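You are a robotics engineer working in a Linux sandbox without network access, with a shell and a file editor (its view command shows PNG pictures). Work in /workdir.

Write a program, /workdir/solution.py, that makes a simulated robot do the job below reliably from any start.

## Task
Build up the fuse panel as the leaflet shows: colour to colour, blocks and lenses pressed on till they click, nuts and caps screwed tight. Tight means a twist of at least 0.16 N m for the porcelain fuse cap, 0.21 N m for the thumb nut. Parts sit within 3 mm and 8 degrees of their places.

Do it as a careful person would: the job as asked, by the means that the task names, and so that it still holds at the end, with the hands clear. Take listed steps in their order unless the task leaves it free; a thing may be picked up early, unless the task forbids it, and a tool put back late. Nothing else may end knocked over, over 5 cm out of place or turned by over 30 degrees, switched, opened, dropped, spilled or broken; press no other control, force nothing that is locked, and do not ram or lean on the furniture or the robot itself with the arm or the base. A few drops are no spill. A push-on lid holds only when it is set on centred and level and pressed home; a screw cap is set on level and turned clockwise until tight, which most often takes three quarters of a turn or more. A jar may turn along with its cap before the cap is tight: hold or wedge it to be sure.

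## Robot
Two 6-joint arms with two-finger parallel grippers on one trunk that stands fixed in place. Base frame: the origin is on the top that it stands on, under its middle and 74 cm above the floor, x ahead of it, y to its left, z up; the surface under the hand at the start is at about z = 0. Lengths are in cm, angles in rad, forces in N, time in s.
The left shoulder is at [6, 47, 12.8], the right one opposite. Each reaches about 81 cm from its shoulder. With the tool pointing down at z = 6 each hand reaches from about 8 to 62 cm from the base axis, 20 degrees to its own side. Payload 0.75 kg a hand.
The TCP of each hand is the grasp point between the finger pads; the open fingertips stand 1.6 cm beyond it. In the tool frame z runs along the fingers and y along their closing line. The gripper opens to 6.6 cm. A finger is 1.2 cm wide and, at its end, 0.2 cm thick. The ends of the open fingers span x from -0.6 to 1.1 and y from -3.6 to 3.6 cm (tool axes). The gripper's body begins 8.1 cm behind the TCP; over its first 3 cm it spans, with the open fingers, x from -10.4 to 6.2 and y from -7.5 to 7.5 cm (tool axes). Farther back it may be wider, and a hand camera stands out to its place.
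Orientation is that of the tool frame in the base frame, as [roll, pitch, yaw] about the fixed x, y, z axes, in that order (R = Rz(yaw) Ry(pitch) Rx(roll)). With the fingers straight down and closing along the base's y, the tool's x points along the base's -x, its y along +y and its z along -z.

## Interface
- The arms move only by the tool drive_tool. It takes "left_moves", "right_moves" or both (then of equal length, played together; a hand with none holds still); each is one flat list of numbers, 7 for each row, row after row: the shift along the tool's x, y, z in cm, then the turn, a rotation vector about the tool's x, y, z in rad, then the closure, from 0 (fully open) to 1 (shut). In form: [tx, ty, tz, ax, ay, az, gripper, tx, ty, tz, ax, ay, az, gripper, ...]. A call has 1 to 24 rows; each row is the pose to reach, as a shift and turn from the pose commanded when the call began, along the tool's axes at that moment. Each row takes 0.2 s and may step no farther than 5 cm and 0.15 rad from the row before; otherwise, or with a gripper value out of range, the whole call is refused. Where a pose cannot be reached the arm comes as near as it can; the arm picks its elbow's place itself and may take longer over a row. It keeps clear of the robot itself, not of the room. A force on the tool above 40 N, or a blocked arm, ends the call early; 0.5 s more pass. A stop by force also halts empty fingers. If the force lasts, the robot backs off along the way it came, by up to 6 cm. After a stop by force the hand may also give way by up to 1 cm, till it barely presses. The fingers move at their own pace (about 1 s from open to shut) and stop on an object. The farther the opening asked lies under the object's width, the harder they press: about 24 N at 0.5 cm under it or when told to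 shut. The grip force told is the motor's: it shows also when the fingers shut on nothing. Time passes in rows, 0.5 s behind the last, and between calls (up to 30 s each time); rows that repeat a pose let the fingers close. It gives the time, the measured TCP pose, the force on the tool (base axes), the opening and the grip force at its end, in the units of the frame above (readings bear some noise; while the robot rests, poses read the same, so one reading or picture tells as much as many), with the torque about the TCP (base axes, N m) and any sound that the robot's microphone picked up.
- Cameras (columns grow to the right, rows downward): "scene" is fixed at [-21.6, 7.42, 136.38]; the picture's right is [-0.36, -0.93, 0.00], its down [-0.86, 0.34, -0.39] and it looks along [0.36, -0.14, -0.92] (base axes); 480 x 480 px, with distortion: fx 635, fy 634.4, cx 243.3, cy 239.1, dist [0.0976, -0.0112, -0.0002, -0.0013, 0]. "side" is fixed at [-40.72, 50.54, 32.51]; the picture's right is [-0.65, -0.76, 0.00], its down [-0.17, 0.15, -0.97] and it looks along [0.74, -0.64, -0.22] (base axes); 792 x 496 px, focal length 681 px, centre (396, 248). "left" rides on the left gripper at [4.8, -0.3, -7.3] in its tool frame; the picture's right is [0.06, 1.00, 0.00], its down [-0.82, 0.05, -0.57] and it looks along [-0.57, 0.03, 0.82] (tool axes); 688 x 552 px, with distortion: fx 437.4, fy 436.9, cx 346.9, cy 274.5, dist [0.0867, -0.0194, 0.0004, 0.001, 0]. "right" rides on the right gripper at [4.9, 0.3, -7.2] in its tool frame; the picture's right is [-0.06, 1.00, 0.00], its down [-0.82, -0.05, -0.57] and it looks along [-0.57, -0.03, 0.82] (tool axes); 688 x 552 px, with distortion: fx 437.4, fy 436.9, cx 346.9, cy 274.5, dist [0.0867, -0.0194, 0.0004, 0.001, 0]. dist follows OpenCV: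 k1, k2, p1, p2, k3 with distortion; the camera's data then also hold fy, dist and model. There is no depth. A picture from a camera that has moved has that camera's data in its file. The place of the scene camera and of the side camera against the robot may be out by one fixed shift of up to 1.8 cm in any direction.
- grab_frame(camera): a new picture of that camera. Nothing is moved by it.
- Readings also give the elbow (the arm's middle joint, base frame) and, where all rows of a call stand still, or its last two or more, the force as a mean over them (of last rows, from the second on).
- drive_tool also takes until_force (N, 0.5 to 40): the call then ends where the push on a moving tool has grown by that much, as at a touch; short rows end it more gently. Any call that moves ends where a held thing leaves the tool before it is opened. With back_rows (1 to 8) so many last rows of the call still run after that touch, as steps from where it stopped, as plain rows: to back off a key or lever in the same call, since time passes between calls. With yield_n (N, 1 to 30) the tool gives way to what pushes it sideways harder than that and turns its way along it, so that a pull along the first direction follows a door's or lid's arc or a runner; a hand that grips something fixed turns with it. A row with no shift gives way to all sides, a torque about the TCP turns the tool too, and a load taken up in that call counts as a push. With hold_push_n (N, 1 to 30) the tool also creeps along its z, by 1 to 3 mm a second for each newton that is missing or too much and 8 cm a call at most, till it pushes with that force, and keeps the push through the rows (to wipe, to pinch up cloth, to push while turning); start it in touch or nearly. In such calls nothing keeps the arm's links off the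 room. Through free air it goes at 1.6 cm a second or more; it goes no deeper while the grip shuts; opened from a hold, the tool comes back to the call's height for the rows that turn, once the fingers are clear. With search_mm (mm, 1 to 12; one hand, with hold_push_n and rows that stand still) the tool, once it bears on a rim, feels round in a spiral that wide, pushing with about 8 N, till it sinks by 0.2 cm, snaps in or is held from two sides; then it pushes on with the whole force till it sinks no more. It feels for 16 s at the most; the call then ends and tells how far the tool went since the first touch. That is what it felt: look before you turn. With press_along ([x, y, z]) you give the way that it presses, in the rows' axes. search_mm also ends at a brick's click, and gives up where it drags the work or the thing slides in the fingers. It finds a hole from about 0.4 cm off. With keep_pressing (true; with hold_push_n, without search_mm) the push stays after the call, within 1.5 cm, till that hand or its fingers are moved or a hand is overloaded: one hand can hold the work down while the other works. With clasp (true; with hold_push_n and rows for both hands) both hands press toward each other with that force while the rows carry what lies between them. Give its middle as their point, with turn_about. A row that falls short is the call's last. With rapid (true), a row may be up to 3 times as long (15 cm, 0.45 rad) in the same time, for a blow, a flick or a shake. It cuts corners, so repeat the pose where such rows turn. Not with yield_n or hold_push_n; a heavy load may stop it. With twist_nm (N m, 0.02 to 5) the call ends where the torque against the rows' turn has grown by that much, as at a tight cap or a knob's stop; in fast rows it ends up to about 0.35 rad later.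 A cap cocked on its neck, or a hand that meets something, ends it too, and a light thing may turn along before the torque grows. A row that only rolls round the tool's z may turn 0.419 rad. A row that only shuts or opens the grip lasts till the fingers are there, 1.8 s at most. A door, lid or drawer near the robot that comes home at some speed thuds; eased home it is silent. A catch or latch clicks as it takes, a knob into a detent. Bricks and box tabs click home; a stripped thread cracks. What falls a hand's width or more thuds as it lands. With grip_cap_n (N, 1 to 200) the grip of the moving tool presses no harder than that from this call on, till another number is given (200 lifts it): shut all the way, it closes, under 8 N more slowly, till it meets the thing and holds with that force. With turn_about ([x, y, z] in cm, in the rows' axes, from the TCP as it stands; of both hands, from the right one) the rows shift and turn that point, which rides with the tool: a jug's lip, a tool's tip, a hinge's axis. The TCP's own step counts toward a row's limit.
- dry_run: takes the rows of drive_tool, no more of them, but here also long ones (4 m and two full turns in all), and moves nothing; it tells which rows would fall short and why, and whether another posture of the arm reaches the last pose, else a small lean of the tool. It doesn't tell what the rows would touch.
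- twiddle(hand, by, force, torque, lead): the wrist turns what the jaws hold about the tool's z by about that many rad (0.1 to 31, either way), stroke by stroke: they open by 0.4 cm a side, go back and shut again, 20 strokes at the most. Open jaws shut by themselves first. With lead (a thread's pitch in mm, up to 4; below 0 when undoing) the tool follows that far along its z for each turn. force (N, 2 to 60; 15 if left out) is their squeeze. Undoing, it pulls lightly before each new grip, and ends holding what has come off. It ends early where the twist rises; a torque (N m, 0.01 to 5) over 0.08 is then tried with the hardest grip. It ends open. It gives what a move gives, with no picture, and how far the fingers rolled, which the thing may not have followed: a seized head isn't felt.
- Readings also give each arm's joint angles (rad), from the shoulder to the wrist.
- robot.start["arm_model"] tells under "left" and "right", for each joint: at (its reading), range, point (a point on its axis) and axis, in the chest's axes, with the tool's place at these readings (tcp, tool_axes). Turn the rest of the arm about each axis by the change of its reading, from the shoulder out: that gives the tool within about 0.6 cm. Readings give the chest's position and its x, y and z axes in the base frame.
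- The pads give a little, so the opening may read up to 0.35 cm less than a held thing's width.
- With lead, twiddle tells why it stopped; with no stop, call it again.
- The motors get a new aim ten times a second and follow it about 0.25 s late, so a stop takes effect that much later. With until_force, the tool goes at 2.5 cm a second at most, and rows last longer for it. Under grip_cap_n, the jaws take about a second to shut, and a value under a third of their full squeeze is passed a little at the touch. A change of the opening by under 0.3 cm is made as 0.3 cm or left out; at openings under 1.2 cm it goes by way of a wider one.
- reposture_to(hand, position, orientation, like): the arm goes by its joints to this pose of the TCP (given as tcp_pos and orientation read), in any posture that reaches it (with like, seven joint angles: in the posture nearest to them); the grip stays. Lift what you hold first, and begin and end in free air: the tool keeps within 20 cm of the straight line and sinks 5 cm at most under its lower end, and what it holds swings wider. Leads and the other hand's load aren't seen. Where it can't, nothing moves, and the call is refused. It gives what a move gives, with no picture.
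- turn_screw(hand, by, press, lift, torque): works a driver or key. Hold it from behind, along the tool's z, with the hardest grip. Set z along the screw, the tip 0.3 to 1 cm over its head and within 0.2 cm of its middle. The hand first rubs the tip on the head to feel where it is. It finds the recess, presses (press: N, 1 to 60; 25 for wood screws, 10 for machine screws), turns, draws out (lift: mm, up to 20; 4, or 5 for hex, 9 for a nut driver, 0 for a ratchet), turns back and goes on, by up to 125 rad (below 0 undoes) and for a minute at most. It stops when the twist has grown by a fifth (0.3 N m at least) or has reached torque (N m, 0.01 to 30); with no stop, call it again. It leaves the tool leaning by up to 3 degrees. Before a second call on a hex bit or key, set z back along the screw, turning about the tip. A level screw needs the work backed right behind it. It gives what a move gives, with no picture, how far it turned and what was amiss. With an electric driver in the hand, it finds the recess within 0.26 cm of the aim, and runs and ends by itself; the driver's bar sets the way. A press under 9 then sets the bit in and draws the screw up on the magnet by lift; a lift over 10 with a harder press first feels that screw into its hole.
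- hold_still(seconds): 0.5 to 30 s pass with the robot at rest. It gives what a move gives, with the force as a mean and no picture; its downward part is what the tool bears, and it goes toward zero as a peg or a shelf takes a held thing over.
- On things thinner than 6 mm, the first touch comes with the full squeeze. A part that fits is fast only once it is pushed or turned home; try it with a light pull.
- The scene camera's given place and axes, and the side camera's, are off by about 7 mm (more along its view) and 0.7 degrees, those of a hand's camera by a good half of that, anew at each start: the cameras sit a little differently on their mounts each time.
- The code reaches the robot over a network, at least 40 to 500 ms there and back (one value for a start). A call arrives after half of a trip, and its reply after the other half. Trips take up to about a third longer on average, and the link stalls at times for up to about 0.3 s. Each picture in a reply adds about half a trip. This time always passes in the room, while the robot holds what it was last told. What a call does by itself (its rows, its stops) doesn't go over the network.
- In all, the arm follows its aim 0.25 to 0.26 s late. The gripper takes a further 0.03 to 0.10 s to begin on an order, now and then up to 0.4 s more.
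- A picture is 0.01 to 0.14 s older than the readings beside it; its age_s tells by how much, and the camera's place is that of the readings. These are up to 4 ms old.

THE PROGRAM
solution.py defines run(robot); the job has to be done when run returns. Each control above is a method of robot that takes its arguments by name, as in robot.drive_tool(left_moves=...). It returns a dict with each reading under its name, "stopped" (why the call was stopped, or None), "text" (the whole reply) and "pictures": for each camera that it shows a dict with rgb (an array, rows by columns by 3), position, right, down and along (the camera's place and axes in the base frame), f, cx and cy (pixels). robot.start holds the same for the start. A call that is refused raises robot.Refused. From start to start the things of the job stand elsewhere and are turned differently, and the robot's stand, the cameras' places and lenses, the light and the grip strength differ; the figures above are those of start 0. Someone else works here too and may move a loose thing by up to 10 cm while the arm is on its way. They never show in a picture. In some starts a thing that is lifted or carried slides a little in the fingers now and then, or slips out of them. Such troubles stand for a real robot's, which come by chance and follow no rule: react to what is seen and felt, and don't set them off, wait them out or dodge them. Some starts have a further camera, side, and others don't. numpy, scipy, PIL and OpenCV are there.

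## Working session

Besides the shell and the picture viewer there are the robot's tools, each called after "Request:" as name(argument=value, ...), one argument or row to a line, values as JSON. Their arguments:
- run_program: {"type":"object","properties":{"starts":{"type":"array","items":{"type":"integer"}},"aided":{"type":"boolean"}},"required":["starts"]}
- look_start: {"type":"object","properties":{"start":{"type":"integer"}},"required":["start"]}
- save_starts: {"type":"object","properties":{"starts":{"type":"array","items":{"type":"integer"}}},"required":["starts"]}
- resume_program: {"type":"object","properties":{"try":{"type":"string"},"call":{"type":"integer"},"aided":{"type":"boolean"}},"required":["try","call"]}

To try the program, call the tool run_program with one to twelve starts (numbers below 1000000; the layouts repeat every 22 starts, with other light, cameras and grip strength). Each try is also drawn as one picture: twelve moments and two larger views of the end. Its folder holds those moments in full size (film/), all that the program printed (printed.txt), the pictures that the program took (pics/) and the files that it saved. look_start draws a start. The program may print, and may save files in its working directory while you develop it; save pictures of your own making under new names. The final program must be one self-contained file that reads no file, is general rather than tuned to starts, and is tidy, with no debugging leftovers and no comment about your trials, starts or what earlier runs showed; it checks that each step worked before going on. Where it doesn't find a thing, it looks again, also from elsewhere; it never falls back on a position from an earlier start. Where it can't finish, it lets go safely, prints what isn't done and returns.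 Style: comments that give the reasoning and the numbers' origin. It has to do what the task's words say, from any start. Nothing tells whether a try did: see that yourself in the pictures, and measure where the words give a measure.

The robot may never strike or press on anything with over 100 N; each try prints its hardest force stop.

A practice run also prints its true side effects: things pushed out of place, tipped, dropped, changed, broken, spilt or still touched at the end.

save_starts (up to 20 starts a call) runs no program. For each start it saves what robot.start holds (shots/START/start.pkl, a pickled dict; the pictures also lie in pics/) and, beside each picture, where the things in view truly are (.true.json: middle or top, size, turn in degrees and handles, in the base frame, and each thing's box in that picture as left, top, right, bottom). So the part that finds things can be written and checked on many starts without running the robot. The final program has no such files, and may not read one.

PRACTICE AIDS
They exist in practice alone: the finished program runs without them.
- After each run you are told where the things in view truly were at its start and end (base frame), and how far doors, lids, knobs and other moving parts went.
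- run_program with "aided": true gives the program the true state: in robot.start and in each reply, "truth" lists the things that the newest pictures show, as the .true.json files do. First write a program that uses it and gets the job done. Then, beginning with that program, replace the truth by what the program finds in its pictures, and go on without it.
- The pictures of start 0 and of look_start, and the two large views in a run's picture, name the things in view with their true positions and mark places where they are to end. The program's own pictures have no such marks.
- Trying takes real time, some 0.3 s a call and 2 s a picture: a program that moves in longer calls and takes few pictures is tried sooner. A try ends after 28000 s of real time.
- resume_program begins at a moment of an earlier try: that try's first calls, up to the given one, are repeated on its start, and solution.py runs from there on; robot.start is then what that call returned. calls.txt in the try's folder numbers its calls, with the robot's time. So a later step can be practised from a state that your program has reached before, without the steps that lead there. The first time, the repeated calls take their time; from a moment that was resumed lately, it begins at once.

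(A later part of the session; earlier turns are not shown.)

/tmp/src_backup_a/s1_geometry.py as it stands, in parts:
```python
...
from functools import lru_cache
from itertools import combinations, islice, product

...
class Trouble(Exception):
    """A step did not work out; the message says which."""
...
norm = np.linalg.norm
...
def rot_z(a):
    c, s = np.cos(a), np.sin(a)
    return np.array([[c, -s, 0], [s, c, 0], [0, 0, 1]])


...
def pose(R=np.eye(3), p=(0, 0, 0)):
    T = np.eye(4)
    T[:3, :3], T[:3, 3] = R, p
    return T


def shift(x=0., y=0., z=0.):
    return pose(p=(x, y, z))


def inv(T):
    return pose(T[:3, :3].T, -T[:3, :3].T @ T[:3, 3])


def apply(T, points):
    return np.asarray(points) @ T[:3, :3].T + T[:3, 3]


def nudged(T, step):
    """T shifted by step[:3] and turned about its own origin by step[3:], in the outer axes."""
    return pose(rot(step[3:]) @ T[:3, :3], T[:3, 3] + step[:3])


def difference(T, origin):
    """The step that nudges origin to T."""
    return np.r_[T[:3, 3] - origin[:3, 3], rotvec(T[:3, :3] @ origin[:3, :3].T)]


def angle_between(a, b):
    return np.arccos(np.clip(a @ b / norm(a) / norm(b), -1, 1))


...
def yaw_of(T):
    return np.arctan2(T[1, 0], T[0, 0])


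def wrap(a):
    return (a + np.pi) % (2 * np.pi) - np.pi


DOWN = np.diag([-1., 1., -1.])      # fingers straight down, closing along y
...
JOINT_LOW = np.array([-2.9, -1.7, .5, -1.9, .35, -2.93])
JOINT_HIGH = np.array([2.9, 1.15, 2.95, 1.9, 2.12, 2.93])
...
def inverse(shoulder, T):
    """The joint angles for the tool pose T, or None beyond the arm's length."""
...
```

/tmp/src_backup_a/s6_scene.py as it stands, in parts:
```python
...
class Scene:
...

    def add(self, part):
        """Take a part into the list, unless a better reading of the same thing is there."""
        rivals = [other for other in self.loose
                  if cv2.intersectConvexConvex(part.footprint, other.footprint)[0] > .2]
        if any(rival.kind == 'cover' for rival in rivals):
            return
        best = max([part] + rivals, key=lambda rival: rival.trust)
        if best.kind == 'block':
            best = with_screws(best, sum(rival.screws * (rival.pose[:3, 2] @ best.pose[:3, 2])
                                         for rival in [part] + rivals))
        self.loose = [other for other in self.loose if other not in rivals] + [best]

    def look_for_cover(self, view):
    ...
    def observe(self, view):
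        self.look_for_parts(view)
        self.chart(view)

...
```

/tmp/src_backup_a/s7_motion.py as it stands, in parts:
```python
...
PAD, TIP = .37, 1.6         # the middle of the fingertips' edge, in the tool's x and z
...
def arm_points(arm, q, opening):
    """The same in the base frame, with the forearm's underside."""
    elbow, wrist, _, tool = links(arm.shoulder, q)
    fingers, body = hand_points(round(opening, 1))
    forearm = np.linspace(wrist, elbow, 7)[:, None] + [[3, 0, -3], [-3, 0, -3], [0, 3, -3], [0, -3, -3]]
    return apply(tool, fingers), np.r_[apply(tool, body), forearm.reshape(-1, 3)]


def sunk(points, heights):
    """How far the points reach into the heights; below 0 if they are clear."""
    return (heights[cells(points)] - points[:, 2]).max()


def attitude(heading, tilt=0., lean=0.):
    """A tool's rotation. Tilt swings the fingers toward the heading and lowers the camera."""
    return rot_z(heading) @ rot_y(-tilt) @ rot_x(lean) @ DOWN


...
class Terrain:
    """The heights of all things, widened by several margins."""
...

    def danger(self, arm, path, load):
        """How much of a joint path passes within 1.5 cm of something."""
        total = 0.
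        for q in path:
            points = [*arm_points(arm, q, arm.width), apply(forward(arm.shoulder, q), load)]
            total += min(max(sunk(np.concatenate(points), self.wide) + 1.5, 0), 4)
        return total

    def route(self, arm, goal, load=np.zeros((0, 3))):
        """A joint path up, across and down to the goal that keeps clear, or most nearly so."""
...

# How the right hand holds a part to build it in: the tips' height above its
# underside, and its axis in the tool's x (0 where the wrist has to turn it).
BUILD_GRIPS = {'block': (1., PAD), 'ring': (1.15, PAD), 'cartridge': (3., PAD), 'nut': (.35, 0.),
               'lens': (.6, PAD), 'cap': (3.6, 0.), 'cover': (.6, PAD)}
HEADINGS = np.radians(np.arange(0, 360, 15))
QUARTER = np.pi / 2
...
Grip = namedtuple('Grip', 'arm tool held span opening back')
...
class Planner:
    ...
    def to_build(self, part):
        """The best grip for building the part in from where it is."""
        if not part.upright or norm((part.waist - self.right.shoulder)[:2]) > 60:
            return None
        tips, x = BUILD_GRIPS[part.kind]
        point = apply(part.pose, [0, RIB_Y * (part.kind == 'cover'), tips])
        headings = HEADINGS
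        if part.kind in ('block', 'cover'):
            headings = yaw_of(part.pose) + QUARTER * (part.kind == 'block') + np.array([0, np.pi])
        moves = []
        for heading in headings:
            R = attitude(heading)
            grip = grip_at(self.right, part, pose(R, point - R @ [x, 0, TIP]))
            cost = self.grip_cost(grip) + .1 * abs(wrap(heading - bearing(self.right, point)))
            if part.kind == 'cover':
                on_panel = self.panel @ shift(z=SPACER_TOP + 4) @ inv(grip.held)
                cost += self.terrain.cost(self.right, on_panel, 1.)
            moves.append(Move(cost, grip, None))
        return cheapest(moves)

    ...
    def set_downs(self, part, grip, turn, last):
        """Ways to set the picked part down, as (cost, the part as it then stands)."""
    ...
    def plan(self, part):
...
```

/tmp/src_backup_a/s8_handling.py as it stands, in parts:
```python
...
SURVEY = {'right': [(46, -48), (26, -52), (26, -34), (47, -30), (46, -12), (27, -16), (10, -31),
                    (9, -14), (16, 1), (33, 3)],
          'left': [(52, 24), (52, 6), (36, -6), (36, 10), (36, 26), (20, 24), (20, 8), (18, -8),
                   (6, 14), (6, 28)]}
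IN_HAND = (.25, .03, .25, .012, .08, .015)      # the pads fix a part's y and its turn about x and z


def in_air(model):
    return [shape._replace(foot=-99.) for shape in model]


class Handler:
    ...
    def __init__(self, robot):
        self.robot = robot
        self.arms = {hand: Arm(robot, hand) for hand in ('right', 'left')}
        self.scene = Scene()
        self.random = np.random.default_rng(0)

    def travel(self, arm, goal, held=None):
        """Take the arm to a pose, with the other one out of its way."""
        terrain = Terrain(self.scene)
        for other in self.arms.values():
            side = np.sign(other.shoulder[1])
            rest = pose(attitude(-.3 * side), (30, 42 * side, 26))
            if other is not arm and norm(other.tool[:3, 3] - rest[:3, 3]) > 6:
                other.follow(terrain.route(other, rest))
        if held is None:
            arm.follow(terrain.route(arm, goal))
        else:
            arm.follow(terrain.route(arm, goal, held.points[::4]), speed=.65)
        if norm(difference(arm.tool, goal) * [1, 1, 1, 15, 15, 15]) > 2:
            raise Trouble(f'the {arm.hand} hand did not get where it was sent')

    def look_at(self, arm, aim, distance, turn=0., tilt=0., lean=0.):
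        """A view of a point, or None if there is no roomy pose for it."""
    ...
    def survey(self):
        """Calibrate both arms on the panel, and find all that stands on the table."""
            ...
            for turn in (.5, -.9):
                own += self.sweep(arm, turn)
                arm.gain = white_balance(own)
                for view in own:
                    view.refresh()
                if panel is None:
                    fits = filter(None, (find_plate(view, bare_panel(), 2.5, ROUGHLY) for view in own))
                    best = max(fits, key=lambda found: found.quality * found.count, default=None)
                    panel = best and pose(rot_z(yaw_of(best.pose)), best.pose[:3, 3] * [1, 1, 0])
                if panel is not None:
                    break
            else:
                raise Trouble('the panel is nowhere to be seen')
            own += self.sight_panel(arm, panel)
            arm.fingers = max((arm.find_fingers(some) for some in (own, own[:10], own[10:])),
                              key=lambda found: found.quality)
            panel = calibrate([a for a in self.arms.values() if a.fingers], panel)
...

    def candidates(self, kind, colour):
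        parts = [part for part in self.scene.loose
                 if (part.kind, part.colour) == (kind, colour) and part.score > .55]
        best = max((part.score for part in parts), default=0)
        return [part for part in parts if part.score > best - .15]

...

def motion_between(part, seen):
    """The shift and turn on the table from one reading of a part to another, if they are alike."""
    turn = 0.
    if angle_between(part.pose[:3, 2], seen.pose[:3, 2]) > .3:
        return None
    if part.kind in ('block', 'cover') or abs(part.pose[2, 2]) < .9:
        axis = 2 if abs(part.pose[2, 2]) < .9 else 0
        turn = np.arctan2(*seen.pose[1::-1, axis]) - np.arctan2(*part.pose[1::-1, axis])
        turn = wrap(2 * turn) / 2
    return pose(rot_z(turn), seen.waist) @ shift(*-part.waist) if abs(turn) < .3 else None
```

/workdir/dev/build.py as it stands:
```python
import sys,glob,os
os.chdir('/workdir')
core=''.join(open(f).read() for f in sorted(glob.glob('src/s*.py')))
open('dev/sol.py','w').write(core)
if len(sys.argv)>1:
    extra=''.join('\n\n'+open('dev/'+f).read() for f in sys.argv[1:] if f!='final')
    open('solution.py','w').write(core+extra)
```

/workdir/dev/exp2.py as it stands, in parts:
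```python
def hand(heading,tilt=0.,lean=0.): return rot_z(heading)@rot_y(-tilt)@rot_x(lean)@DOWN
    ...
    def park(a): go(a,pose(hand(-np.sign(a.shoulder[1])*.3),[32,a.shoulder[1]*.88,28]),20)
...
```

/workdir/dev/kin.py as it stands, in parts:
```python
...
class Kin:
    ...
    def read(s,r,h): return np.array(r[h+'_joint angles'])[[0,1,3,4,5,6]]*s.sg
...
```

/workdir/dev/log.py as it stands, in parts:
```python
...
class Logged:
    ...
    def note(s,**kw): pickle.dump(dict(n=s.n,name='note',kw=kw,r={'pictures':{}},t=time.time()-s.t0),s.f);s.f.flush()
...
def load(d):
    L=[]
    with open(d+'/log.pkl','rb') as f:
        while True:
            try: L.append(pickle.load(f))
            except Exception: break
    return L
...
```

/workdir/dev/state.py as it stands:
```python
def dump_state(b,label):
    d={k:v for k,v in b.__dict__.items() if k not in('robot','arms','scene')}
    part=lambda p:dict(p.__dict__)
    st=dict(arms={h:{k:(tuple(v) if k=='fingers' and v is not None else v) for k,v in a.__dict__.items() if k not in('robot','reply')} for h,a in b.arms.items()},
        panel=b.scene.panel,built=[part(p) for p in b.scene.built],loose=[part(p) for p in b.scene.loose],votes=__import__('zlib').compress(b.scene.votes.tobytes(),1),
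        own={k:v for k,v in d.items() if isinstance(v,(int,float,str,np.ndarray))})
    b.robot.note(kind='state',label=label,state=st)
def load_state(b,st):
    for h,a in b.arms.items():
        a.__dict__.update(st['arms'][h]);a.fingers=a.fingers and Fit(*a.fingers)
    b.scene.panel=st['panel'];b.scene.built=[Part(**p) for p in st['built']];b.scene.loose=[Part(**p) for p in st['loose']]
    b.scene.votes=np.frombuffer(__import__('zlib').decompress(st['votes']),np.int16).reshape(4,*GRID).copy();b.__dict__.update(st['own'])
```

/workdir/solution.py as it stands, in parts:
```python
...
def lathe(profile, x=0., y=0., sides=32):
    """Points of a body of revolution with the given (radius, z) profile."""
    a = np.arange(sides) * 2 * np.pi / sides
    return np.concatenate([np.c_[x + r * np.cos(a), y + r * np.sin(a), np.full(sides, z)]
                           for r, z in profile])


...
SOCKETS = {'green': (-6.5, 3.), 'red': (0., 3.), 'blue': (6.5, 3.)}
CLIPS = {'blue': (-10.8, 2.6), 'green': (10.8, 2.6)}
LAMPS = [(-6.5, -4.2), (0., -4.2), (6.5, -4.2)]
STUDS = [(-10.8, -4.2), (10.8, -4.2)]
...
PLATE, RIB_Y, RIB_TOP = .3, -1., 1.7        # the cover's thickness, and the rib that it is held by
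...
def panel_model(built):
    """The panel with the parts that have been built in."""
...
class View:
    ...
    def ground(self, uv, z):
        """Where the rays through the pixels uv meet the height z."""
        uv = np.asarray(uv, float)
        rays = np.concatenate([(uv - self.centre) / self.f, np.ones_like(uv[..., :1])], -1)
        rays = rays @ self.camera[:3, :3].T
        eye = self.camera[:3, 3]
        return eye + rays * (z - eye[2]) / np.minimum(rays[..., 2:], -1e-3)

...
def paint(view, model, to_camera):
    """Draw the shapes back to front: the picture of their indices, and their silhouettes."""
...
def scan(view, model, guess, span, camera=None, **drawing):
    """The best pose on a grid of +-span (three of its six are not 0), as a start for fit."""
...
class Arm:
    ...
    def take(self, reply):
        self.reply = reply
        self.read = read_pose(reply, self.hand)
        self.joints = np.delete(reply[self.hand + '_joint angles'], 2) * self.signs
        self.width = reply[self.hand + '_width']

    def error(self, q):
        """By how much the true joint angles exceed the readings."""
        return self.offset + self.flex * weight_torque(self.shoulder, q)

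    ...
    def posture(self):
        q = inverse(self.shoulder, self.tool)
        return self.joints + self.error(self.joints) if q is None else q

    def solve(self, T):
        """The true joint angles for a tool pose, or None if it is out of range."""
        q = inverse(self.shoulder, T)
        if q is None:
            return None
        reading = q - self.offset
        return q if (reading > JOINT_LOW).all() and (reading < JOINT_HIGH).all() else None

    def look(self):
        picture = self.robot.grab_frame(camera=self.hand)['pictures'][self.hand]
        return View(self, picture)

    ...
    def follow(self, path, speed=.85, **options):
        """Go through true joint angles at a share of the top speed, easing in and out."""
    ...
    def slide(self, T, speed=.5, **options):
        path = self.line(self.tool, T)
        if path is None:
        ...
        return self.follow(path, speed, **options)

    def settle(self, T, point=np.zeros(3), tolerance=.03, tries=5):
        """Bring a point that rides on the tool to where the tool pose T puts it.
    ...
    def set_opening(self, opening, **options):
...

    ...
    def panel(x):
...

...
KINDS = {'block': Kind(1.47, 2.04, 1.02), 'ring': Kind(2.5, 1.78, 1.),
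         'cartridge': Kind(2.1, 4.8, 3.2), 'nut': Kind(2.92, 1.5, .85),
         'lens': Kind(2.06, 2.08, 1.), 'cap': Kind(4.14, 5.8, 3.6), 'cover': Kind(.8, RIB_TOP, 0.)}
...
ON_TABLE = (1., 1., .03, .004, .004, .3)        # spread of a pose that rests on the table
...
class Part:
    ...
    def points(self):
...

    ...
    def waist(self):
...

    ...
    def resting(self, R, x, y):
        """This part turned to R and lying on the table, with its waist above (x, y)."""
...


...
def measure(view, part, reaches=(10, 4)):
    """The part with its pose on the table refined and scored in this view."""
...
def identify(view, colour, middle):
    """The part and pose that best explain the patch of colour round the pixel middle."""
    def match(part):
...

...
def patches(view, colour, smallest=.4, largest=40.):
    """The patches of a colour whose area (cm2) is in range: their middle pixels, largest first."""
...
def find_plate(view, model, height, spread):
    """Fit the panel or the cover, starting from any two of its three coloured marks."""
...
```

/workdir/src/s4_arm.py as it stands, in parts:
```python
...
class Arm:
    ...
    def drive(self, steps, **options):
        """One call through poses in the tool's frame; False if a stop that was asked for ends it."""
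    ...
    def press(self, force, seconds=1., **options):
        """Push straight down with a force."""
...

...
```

```bash
cd /workdir && python3 - <<'E'
def sub(path, old, new):
    s=open(path).read()
    assert s.count(old)==1,(path,old[:60],s.count(old))
    open(path,'w').write(s.replace(old,new))
p='src/s7_motion.py'
sub(p,"""# How the right hand holds a part to build it in: the tips' height above its
# underside, and its axis in the tool's x (0 where the wrist has to turn it).
BUILD_GRIPS = {'block': (1., PAD), 'ring': (1.15, PAD), 'cartridge': (3., PAD), 'nut': (.35, 0.),
               'lens': (.6, PAD), 'cap': (3.6, 0.), 'cover': (.6, PAD)}
""","""# The fingertips' height above a part's underside while it is built in: low
# enough for a firm hold, high enough to clear the panel when the part is home.
BUILD_GRIPS = {'block': 1., 'ring': 1.15, 'cartridge': 3., 'nut': .4, 'lens': .6, 'cap': 3.6,
               'cover': .6}
""")
sub(p,"""        tips, x = BUILD_GRIPS[part.kind]
        point = apply(part.pose, [0, RIB_Y * (part.kind == 'cover'), tips])
""","""        point = apply(part.pose, [0, RIB_Y * (part.kind == 'cover'), BUILD_GRIPS[part.kind]])
""")
sub(p,"pose(R, point - R @ [x, 0, TIP]))","pose(R, point - R @ [PAD, 0, TIP]))")
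sub(p,"""    def danger(self, arm, path, load):""","""    def free_roll(self, arm, T):
        \"\"\"The widest range of the last joint through which the hand can turn at this pose.\"\"\"
        q = inverse(arm.shoulder, T)
        angles = np.linspace(JOINT_LOW[5] + .1, JOINT_HIGH[5] - .1, 58) + arm.offset[5]
        bodies = [arm_points(arm, np.r_[q[:5], angle], 5.)[1] for angle in angles]
        free = [max(sunk(body, self.near) + .6, sunk(body, self.unknown)) < 0 for body in bodies]
        runs = [[angle for angle, _ in run] for ok, run in groupby(zip(angles, free), lambda a: a[1])
                if ok]
        widest = max(runs, key=len, default=arm.posture[5] + np.array([-.5, .5]))
        return widest[0], widest[-1]

    def danger(self, arm, path, load):""")
p='src/s1_geometry.py'
sub(p,"from itertools import combinations, islice, product","from itertools import combinations, groupby, islice, product")
sub(p,"""def wrap(a):""","""def level(T):
    \"\"\"The nearest pose that lies flat on the table.\"\"\"
    return pose(rot_z(yaw_of(T)), T[:3, 3] * [1, 1, 0])


def wrap(a):""")
p='src/s6_scene.py'
sub(p,"""        rivals = [other for other in self.loose
                  if cv2.intersectConvexConvex(part.footprint, other.footprint)[0] > .2]
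""","""        rivals = self.overlapping(part)
""")
sub(p,"""    def add(self, part):""","""    def overlapping(self, part):
        return [other for other in self.loose
                if cv2.intersectConvexConvex(part.footprint, other.footprint)[0] > .2]

    def add(self, part):""")
p='src/s8_handling.py'
s=open(p).read()
s=s.replace("pose(rot_z(yaw_of(best.pose)), best.pose[:3, 3] * [1, 1, 0])","level(best.pose)")
s=s.replace("""IN_HAND = (.25, .03, .25, .012, .08, .015)      # the pads fix a part's y and its turn about x and z


def in_air(model):
    return [shape._replace(foot=-99.) for shape in model]
""","""# The pads fix a held part's y and its turns about x and z; the rest may slide.
IN_HAND, SLID = (.25, .03, .25, .012, .04, .015), (.8, .03, .8, .012, .3, .015)
SURE = .68      # true parts score more from close by, other things less

# What a hand holds: the part as it stood, the grip, and the part in the tool's frame.
Load = namedtuple('Load', 'part grip held')


def in_air(model):
    return [shape._replace(foot=-99.) for shape in model]


def in_hand(view, held, behind='table'):
    \"\"\"The held part with its pose in the tool's frame fitted to the view.\"\"\"
    model, drawing = in_air(held.model), dict(camera=view.arm.mount, behind=behind)
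    start = scan(view, model, held.pose, np.array([.9, 0, .9, 0, .3, 0]), **drawing)
    stayed = fit(view, model, held.pose, IN_HAND, (20, 10, 4), spacing=4, **drawing)
    slid = fit(view, model, held.pose, SLID, (10, 6, 4), start=start, spacing=4, **drawing)
    found = slid if slid.quality > stayed.quality + .08 else stayed
    return replace(held, pose=found.pose, score=found.quality)


def screened(view, held):
    \"\"\"The pixels that the fingers and the held part hide; the cover's holes can be seen through.\"\"\"
    labels = paint(view, held.model, inv(view.arm.mount) @ held.pose)[0]
    solid = [not (s.layer == 1 and s.colour in ('any', 'table')) for s in held.model] + [False]
    return view.hidden | (cv2.dilate(np.uint8(solid)[labels], np.ones((11, 11), np.uint8)) > 0)
""")
s=s.replace("""        self.random = np.random.default_rng(0)
""","""        self.random = np.random.default_rng(0)
        self.load = None
""")
s=s.replace("""    def travel(self, arm, goal, held=None):
        \"\"\"Take the arm to a pose, with the other one out of its way.\"\"\"
        terrain = Terrain(self.scene)
        for other in self.arms.values():
            side = np.sign(other.shoulder[1])
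            rest = pose(attitude(-.3 * side), (30, 42 * side, 26))
            if other is not arm and norm(other.tool[:3, 3] - rest[:3, 3]) > 6:
                other.follow(terrain.route(other, rest))
        if held is None:
            arm.follow(terrain.route(arm, goal))
        else:
            arm.follow(terrain.route(arm, goal, held.points[::4]), speed=.65)
""","""    def park(self, arm):
        side = np.sign(arm.shoulder[1])
        rest = pose(attitude(-.3 * side), (30, 42 * side, 26))
        if norm(arm.tool[:3, 3] - rest[:3, 3]) > 6:
            arm.follow(Terrain(self.scene).route(arm, rest))

    def travel(self, arm, goal):
        \"\"\"Take the arm to a pose, with the other one out of its way.\"\"\"
        for other in self.arms.values():
            if other is not arm:
                self.park(other)
        terrain = Terrain(self.scene)
        if self.load is None:
            arm.follow(terrain.route(arm, goal))
        else:
            arm.follow(terrain.route(arm, goal, self.load.held.points[::4]), speed=.65)
""")
a=s.index("    def candidates(self"); b=s.index("def motion_between")
s=s[:a]+'''    def candidates(self, kind, colour, least_score=SURE):
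        return [part for part in self.scene.loose
                if (part.kind, part.colour) == (kind, colour) and part.score > least_score]

    def search(self, kind, colour, places):
        """Look at places on the table until one more part of this sort is known."""
        known = len(self.candidates(kind, colour))
        for place in places:
            arms = sorted(self.arms.values(), key=lambda arm: norm(arm.shoulder[:2] - place[:2]))
            views = (self.look_at(arm, place[:2], 26, self.random.uniform(-1, 1)) for arm in arms)
            view = next(filter(None, views), None)
            if view is not None:
                if kind == 'cover':
                    self.scene.look_for_cover(view)
                self.scene.observe(view)
            if len(self.candidates(kind, colour)) > known:
                return

    def search_round(self, part, place):
        """Look for a part that has gone from a place: it may have rolled, or have been moved."""
        self.search(part.kind, part.colour, [place[:2]] + list(lathe([(10, 0)], *place[:2], sides=5)))

    def choose(self, kind, colour):
        """The part of this sort that is easiest to get at, and the next move for it."""
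        for _ in range(3):
            plans = [(part, Planner(self.scene, self.arms, part).plan(part))
                     for part in self.candidates(kind, colour)]
            plans = [plan for plan in plans if plan[1] is not None]
            if plans:
                return min(plans, key=lambda plan: plan[1].cost)
            doubtful = [part.waist for part in self.candidates(kind, colour, 0.)]
            self.search(kind, colour, doubtful + list(np.array(sum(SURVEY.values(), []))))
        raise Trouble(f'no {colour} {kind} is to be had')

    def inspect(self, arm, part):
        """Read the part afresh from close by; None if it is not there."""
        view = arm.look()
        self.scene.loose = [other for other in self.scene.loose if other is not part]
        if part.kind == 'cover':
            found = fit(view, part.model, part.pose, ON_TABLE)
            readings = [replace(part, pose=found.pose, score=found.quality, distance=15.)]
        else:
            readings = [measure(view, part, (24, 10, 4))]
            if readings[0].score < .85:
                readings += [identify(view, part.colour, middle)
                             for middle in patches(view, part.colour)
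                             if norm(view.ground(middle, part.waist[2]) - part.waist) < 3]
        best = max(filter(None, readings), key=lambda reading: reading.trust)
        if best.score > .6:
            self.scene.add(best)
        self.scene.observe(view)
        alike = set(self.scene.overlapping(best)) & set(self.candidates(part.kind, part.colour))
        return next(iter(alike), None)

    def refit(self, view, behind='table'):
        """Measure where the load now sits in the fingers."""
        self.load = self.load._replace(held=in_hand(view, self.load.held, behind))
        return self.load.held

    def pick(self, part, grip):
        """Pick the part up; False if things are not as planned."""
        arm = grip.arm
        arm.opening = grip.opening
        self.travel(arm, grip.tool @ shift(z=-grip.back))
        known = len(self.candidates(part.kind, part.colour))
        seen = self.inspect(arm, part)
        if len(self.candidates(part.kind, part.colour)) < known:
            self.search_round(part, part.waist)
        change = seen and motion_between(part, seen)
        if change is None or norm(seen.waist - part.waist) > 1.2:
            return False
        grip = grip._replace(tool=change @ grip.tool)
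        tool = grip.tool
        if arm.solve(tool) is None or not arm.slide(tool @ shift(z=-1.2), until_force=14):
            raise Trouble(f'something is in the way of the {part}')
        arm.slide(tool, .25)
        arm.settle(tool, TIP * Z, .12, 2)
        arm.set_opening(0, grip_cap_n=200)
        self.scene.loose.remove(seen)
        if abs(arm.width + .1 - grip.span) > .4:
            arm.set_opening(grip.opening)
            arm.slide(tool @ shift(z=-grip.back))
            self.inspect(arm, seen)
            return False
        held = replace(seen, pose=inv(tool) @ seen.pose)
        held.pose[[0, 2], 3] = (inv(arm.tool) @ seen.pose)[[0, 2], 3]
        self.load = Load(seen, grip, held)
        arm.slide(shift(z=3.5) @ tool)
        self.refit(arm.look())
        return True

    def put_down(self, target):
        grip = self.load.grip
        arm = grip.arm
        self.travel(arm, shift(z=3) @ target.pose @ inv(grip.held))
        held = self.refit(arm.look())
        tool = target.pose @ inv(held.pose)
        arm.slide(shift(z=.8) @ tool, until_force=14)
        arm.slide(shift(z=-.15) @ tool, .2, until_force=7)
        standing = target.resting(target.pose[:3, :3], *replace(held, pose=arm.tool @ held.pose).waist[:2])
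        arm.set_opening(grip.opening)
        self.load = None
        arm.slide(tool @ shift(z=-grip.back), .4)
        if self.inspect(arm, standing) is None:
            self.search_round(standing, standing.waist)

    def fetch(self, kind, colour):
        """Get a part of this sort into the right hand, held as it is built in."""
        for _ in range(10):
            part, move = self.choose(kind, colour)
            if self.pick(part, move.grip):
                if move.target is None:
                    return
                self.put_down(move.target)
        raise Trouble(f'the {colour} {kind} could not be picked up')

    def empty_hands(self):
        """After a mishap: set down what is still held, or look for what has been lost."""
        if self.load is None:
            return
        part, grip, _ = self.load
        arm = grip.arm
        arm.drive([np.eye(4)])
        if arm.width > grip.span - .6:
            ways = islice(Planner(self.scene, self.arms, None).set_downs(part, grip, 0, False), 8)
            cheapest_way = min(ways, key=lambda way: way[0], default=(0, part))
            self.put_down(cheapest_way[1])
        else:
            self.load = None
            self.search_round(part, arm.tool[:3, 3])


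'''+s[b:]
open(p,'w').write(s)
open('src/s9_building.py','w').write('''

# ---------------------------------------------------------------- building

Job = namedtuple('Job', 'kind colour place')
JOBS = ([Job('block', colour, place) for colour, place in CLIPS.items()]
        + [Job(kind, colour, place) for kind in ('ring', 'cartridge')
           for colour, place in SOCKETS.items()]
        + [Job('cover', 'grey', (0., 0.))]
        + [Job('nut', 'brass', place) for place in STUDS]
        + [Job('lens', 'orange', place) for place in LAMPS]
        + [Job('cap', 'white', place) for place in SOCKETS.values()])

# Heights of a part's underside above the table. entry: where it strikes if it
# is off its place. rest: how far it goes in under a light push. home: where it
# ends. floor: what lies below this cannot be seen then.
Seat = namedtuple('Seat', 'entry rest home floor')
SEATS = {'block': Seat(2.1, 1.6, 1.5, 2.2), 'ring': Seat(4., 3.1, 3.1, 4.1),
         'cartridge': Seat(4.9, 3.5, 3.5, 5.), 'cover': Seat(5.96, 4., 4., 4.),
         'nut': Seat(5.96, 5.3, 4.3, 4.4), 'lens': Seat(5.49, 4.65, 4.5, 4.6),
         'cap': Seat(4.5, 3.97, 3.05, 4.5)}
HOVER = 9.3     # a held part's underside clears the cartridges and the caps
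# tips: the fingertips' height while they turn it. torque: about 1.5 times what is asked.
Thread = namedtuple('Thread', 'tips torque')
THREADS = {'nut': Thread(4.75, .33), 'cap': Thread(7.1, .26)}
NEARLY = (.3, .3, .2, .004, .004, .02)      # spread of the panel's pose as the hand sees it


class Builder(Handler):
    """Builds the parts into the panel with the right hand."""

    def __init__(self, robot):
        super().__init__(robot)
        self.arm = self.arms['right']

    def holding_at(self, job, height, turn):
        """The tool's pose that holds the load upright over its place."""
        return self.scene.panel @ pose(rot_z(turn), (*job.place, height)) @ inv(self.load.held.pose)

    def height(self):
        """The height of the load's underside."""
        return (inv(self.scene.panel) @ self.arm.tool @ self.load.held.pose)[2, 3]

    def best_turn(self, job):
        """The part's turn on the panel that leaves the arm room and shows the camera the panel."""
        terrain, arm = Terrain(self.scene), self.arm

        def cost(turn):
            T = self.holding_at(job, HOVER, turn)
            if arm.solve(self.holding_at(job, SEATS[job.kind].home, turn)) is None:
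                return np.inf
            in_view = -T[:3, 0] @ (self.scene.panel[:3, 3] - T[:3, 3])
            roll = inverse(arm.shoulder, T)[5]
            return (terrain.cost(arm, T, arm.width) - .05 * in_view
                    + .3 * abs(roll + 1.5 * (job.kind in THREADS)))

        return min({'cover': [0], 'block': [0, np.pi]}.get(job.kind, HEADINGS), key=cost)

    def take_aim(self):
        """Measure the load and the panel in one picture, so that the arm's errors cancel."""
        view = self.arm.look()
        held = self.refit(view, 'any')
        found = fit(view, panel_model(self.scene.built), level(self.scene.panel), NEARLY, (16, 8, 4),
                    hidden=screened(view, held), spacing=4)
        if found.quality < .55:
            raise Trouble('the panel is not where it was')
        if angle_between(held.pose[:3, 2], -Z) > .3:
            raise Trouble(f'the {held} has turned in the fingers')
        self.scene.panel = found.pose

    def insert(self, job, turn):
        """Lower the load into its place as far as it goes under a light push."""
        arm, seat = self.arm, SEATS[job.kind]
        caught = (seat.entry + seat.rest) / 2
        self.travel(arm, self.holding_at(job, HOVER, turn))
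        for _ in range(3):
            self.take_aim()
            arm.heard = ''
            above = self.holding_at(job, seat.entry + .3, turn)
            arm.settle(self.holding_at(job, HOVER, turn), self.load.held.pose[:3, 3], .25, 2)
            if arm.slide(above, .3, until_force=12):
                arm.settle(above, self.load.held.pose[:3, 3], .04)
                arm.slide(self.holding_at(job, seat.rest - .2, turn), .2, until_force=8)
            if self.height() > caught:
                arm.press(9, search_mm=4)
            if self.height() < caught:
                return
            arm.slide(shift(z=HOVER - self.height()) @ arm.tool, .3)
        raise Trouble(f'the {self.load.held} does not go into its place')

    def snap(self):
        """Press the load home, no harder than it takes."""
        for force in (12, 18, 24, 30):
            if 'snap' not in self.arm.heard:
                self.arm.press(force, 1.6)

    def let_go(self, kind):
        """Open the fingers a little, after taking off the push so that the arm does not jump."""
        self.arm.press(1.5)
        self.arm.set_opening(KINDS[kind].width + .8)
        self.load = None

    def take_hold(self, job, roll, grip):
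        """Shut the open fingers on a nut or cap, with the last joint at roll and in line with it."""
        arm = self.arm
        arm.roll(roll - arm.posture[5])
        R = attitude(yaw_of(arm.tool @ pose(DOWN)))
        tips = apply(self.scene.panel, [*job.place, THREADS[job.kind].tips])
        T = pose(R, tips + TIP * Z)
        if abs(arm.tool[2, 3] - T[2, 3]) > .12:
            arm.slide(T, .2)
        arm.settle(T, TIP * Z, .06, 3)
        arm.set_opening(0, grip_cap_n=grip)
        if abs(arm.width + .1 - KINDS[job.kind].width) > .4:
            raise Trouble(f'the {job.kind} is not on its thread')

    def screw(self, job):
        """Run the load down its thread, stroke by stroke, and tighten it."""
        arm = self.arm
        first, last = Terrain(self.scene).free_roll(arm, arm.tool)
        # The first stroke starts the thread. It goes round the part's axis, which the hand's is off.
        axis, start = shift(*(arm.tool @ self.load.held.pose)[:3, 3]), arm.tool
        path = [arm.solve(axis @ pose(rot_z(-angle)) @ inv(axis) @ start)
                for angle in np.arange(.1, last - arm.posture[5], .1)]
        arm.follow(list(takewhile(lambda q: q is not None, path)), hold_push_n=4, twist_nm=.15)
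        for _ in range(20):
            self.let_go(job.kind)
            self.take_hold(job, first, 9)
            if not arm.roll(last - first, hold_push_n=3, twist_nm=.1):
                break
        self.let_go(job.kind)
        self.take_hold(job, first + .5, 200)
        self.tighten(job)

    def tighten(self, job):
        self.arm.press(6)
        self.arm.roll(1., .02, twist_nm=THREADS[job.kind].torque)

    def seated(self, job, turn):
        """The part as the hand, drawn back from it, sees it in the panel's frame."""
        arm, seat = self.arm, SEATS[job.kind]
        part = Part(job.kind, job.colour, pose(rot_z(turn), (*job.place, seat.home)))
        top = apply(self.scene.panel, part.points)[:, 2].max()
        arm.slide(shift(z=max(top + TIP + 2.5 - arm.tool[2, 3], 4)) @ arm.tool, .3)
        view = arm.look()
        model = [shape._replace(foot=seat.floor - seat.home) for shape in part.model]
        found = fit(view, model, self.scene.panel @ part.pose, (.15, .15, .4, .04, .04, .02),
                    (20, 10, 4), behind='any', spacing=4)
        return replace(part, pose=inv(self.scene.panel) @ found.pose, score=found.quality)

    def install(self, job):
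        turn = self.best_turn(job)
        self.insert(job, turn)
        if job.kind in ('block', 'lens'):
            self.snap()
        if job.kind in THREADS:
            self.screw(job)
        self.let_go(job.kind)
        part = self.seated(job, turn)
        home = pose(rot_z(turn), (*job.place, SEATS[job.kind].home))
        if job.kind == 'cover':
            # It has about 0.12 cm of play; what is measured of that is partly the arm's error.
            step = .6 * difference(part.pose, home) * [1, 1, 0, 0, 0, 1]
            home = nudged(home, np.clip(step, -.12, .12))
        self.scene.built.append(replace(part, pose=home))

    def find_panel(self):
        """Look for the panel anew, in case it has been moved."""
        model = panel_model(self.scene.built)
        for turn in (0, 1, -1, 2, -2):
            view = self.look_at(self.arm, self.scene.panel[:3, 3], 30, turn)
            covered = any(part.kind == 'cover' for part in self.scene.built)
            found = view and (find_plate(view, model, 4.3 if covered else 2.5, ON_TABLE)
                              or fit(view, model, level(self.scene.panel), ON_TABLE))
            if found and found.quality > .6:
                self.scene.panel = level(found.pose)
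                return
        raise Trouble('the panel is nowhere to be seen')

    def build(self, job):
        for tries_left in range(4, -1, -1):
            try:
                self.empty_hands()
                self.fetch(job.kind, job.colour)
                return self.install(job)
            except Trouble:
                if not tries_left:
                    raise
''')
sub('src/s1_geometry.py',"islice, product","islice, product, takewhile")
E
cat > dev/exp5.py <<'E'
import traceback,re,os,glob,functools
np.set_printoptions(precision=2,suppress=True,linewidth=200)
B=None
def say(*a): B.robot.note(kind='say',text=' '.join(str(x) for x in a))
def extra(r): return ' | '.join(l for l in r['text'].split('\n') if not re.match(r'(clock|left|right|chest|stops so far)',l))
def state(a):
    s=''
    if B.load is not None and B.load.grip.arm is a:
        p=inv(B.scene.panel)@a.tool@B.load.held.pose;s='part %s tilt %.1f'%(p[:3,3],np.degrees(np.arccos(min(p[2,2],1))))
    elif B.scene.panel is not None:
        p=inv(B.scene.panel)@a.tool;s='tips %s tilt %.1f'%(apply(p,TIP*Z),np.degrees(np.arccos(min(-p[2,2],1))))
    return '%s q6 %.3f F %s tw %.3f w %.2f/%.0f %s'%(s,a.joints[5],a.reply[a.hand+'_force'],a.twist,a.width,a.reply[a.hand+'_finger_force'],extra(a.reply))
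def hook(cls,name,after=None,before=None):
    f=getattr(cls,name)
    @functools.wraps(f)
    def g(s,*a,**k):
        if before: before(s,*a,**k)
        r=f(s,*a,**k)
        if after: after(s,r,*a,**k)
        return r
    setattr(cls,name,g)
VERB=[False]
for nm in ('slide','settle','press','roll','set_opening'):
    hook(Arm,nm,lambda s,r,*a,nm=nm,**k:VERB[0] and say('  ',nm,*[('%.2f'%x) for x in a if np.isscalar(x)],k or '',state(s)))
def verb(v): VERB[0]=v
hook(Builder,'install',lambda s,r,job:verb(False),lambda s,job:(dump(s,'install',job),verb(True)))
pd=lambda p:p and dict(p.__dict__)
hook(Handler,'inspect',lambda s,r,arm,part:say(' inspect',arm.hand,part,part.waist,'%.2f'%part.score,'->',r and (r.waist-part.waist,'%.2f up %.1f'%(r.score,r.pose[2,2]))),lambda s,arm,part:s.robot.note(kind='inspect',part=pd(part)))
hook(Handler,'choose',lambda s,r,k,c:say(' choose',r[0],'cost %.1f'%r[1].cost,r[1].grip.arm.hand,'tilt %.0f'%np.degrees(np.arccos(-r[1].grip.tool[2,2])),r[1].target and r[1].target.waist))
hook(Handler,'search',None,lambda s,k,c,p:say(' search',k,c,p[0]))
OLD={}
def refit0(s,view,behind='table'): OLD['h']=s.load.held;s.robot.note(kind='refit',held=pd(s.load.held),behind=behind,panel=s.scene.panel)
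hook(Handler,'refit',lambda s,r,*a:say(' refit',r.pose[:3,3],difference(r.pose,OLD['h'].pose)[[0,2,4]]*[10,10,57],'%.2f w %.2f'%(r.score,s.load.grip.arm.width)),refit0)
hook(Builder,'take_aim',lambda s,r:say(' aim',difference(s.scene.panel,OLD['p'])*[10,10,10,57,57,57],'%.2f %d'%(OLD['f'].quality,OLD['f'].count)),lambda s:OLD.update(p=level(s.scene.panel)))
_fit=fit
def fit(*a,**k): OLD['f']=_fit(*a,**k);return OLD['f']
def truth(kind,xy):
    T=B.arm.reply.get('truth') or [];tr=[t for t in T if t['name']=='fuse panel']
    if tr:
        TP=pose(rot_z(np.radians(tr[0]['yaw'])),[*tr[0]['centre'][:2],0])
        return [(apply(inv(TP),t['centre'])[:2]-xy,t['tilt'],t['foot_top_z']) for t in T if kind in t['name'] and norm(apply(inv(TP),t['centre'])[:2]-xy)<3.2],tr[0]['centre'][:2],tr[0]['yaw']
def seated1(s,r,job,turn):
    s.robot.note(kind='seated',job=tuple(job),turn=turn,panel=s.scene.panel,built=[pd(p) for p in s.scene.built]);s.arm.drive([np.eye(4)])
    say(' seated',job.kind,r.pose[:3,3]-[*job.place,SEATS[job.kind].home],'tilt %.1f q %.2f'%(np.degrees(np.arccos(min(r.pose[2,2],1))),r.score),'truth',truth(job.kind,np.array(job.place)))
hook(Builder,'seated',seated1)
def trouble(s):
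    if sys.exc_info()[1] is None and OLD.get('t'): say('TROUBLE',OLD.pop('t'));verb(False)
import sys
_ti=Trouble.__init__
def ti(s,m): _ti(s,m);B and (say('TROUBLE',m,[f.name for f in traceback.extract_stack()[-7:-1] if f.name!='g']),print('trouble:',m),verb(False))
Trouble.__init__=ti
def dump(b,label,job=None):
    b.arm.drive([np.eye(4)])
    st=dump_state(b,label);st['job']=job and JOBS.index(job);st['label']=label
    st['load']=b.load and (pd(b.load.part),(b.load.grip.arm.hand,*b.load.grip[1:]),pd(b.load.held))
    os.makedirs('/workdir/states',exist_ok=True);r=b.arm.reply
    pickle.dump(st,open('/workdir/states/%.1f_%.2f_%.2f.pkl'%(r['clock'],*r['right_tcp_pos'][:2]),'wb'))
    say('@@',label,job and job[:2],'call',b.robot.n,'t',r['clock'])
def resume(robot):
    r=robot.start;key=np.array([r['clock'],*r['right_tcp_pos'][:2]])
    f=min(glob.glob('/workdir/states/*.pkl'),key=lambda f:norm(np.array(os.path.basename(f)[:-4].split('_'),float)-key));st=pickle.load(open(f,'rb'))
    r['pictures']={h:dict(right=X,down=Y,along=Z,position=Z) for h in('left','right')}
    b=Builder(robot);load_state(b,st);print('resumed',os.path.basename(f),key)
    for a in b.arms.values(): a.take(r)
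    if st['load']: p,g,h=st['load'];b.load=Load(Part(**p),Grip(b.arms[g[0]],*g[1:]),Part(**h))
    return b,st
def run(robot):
    global B
    robot=Logged(robot);first=0
    try:
        if robot.start['clock']>0:
            B,st=resume(robot);first=st['job'];B.robot.note(kind='state',label='resumed',state=st)
            if st['label']=='install':
                try: B.install(JOBS[first]);first+=1
                except Trouble: pass
        else:
            B=Builder(robot);B.survey()
            say('survey',[(len(a.sightings),round(a.fingers.quality,2)) for a in B.arms.values()],B.scene.panel[:3,3],' '.join('%s %.2f,'%(p,p.score) for p in B.scene.loose))
        for job in JOBS[first:][:globals().get('COUNT',99)]:
            dump(B,'job',job)
            try: B.build(job)
            except Trouble as e:
                print('FAILED',job,e);say('FAILED',job)
                try: B.empty_hands()
                except Trouble: break
        for a in B.arms.values(): B.park(a)
    except Exception: print(traceback.format_exc()[-900:])
E
cat > dev/exp5b.py <<'E'
def tighten(self,job):
    a=self.arm;a.press(6);q0=a.joints[5];out=[];v=VERB[0];VERB[0]=False
    for i in range(70):
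        a.drive([pose(rot_z(.012 if a.twist>.11 else .03))]*2);out.append('%.0f:%.2f'%((a.joints[5]-q0)*1000,a.twist)+('!'+a.reply['heard'] if a.reply.get('heard') else ''))
        if a.twist>THREADS[job.kind].torque+.07+(3 if job is JOBS[-1] or job is JOBS[10] else 0) or 'crack' in a.heard or (i>40 and a.twist>.3): break
    VERB[0]=v;say('   stairs',' '.join(out));a.roll(-.02)
Builder.tighten=tighten
E
cd dev; sed -i "s/    b.robot.note(kind='state',label=label,state=st)/    b.robot.note(kind='state',label=label,state=st);return st/; s/if k not in('robot','arms','scene')/if k not in('robot','arms','scene','arm','load')/" state.py; python3 build.py log.py state.py exp5.py exp5b.py; cd ..; python3 -c "import solution" && python3 -m pyflakes solution.py 2>/dev/null | head
```

```text
(no output)
```

```bash
cd /workdir && python3 - <<'E'
def sub(path, old, new):
    s=open(path).read()
    assert s.count(old)==1,(path,old[:60],s.count(old))
    open(path,'w').write(s.replace(old,new))
p='src/s8_handling.py'
sub(p,"""            ways = islice(Planner(self.scene, self.arms, None).set_downs(part, grip, 0, False), 8)
            cheapest_way = min(ways, key=lambda way: way[0], default=(0, part))
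            self.put_down(cheapest_way[1])
""","""            self.put_down(part)
""")
sub(p,"set down what is still held","put back what is still held")
p='src/s9_building.py'
sub(p,"""        for tries_left in range(4, -1, -1):
            try:
                self.empty_hands()
                self.fetch(job.kind, job.colour)
                return self.install(job)
            except Trouble:
                if not tries_left:
                    raise
""","""        for attempt in range(TRIES):
            try:
                if attempt:
                    self.empty_hands()
                    self.find_panel()
                self.fetch(job.kind, job.colour)
                return self.install(job)
            except Trouble:
                if attempt == TRIES - 1:
                    raise
""")
sub(p,"NEARLY = (","TRIES = 4\nNEARLY = (")
E
cat > dev/mk.sh <<'E'
cd /workdir/dev && python3 build.py log.py state.py "$@" && cd .. && python3 -c "import solution" && echo built
E
sh dev/mk.sh exp5.py exp5b.py
```

```text
built
```

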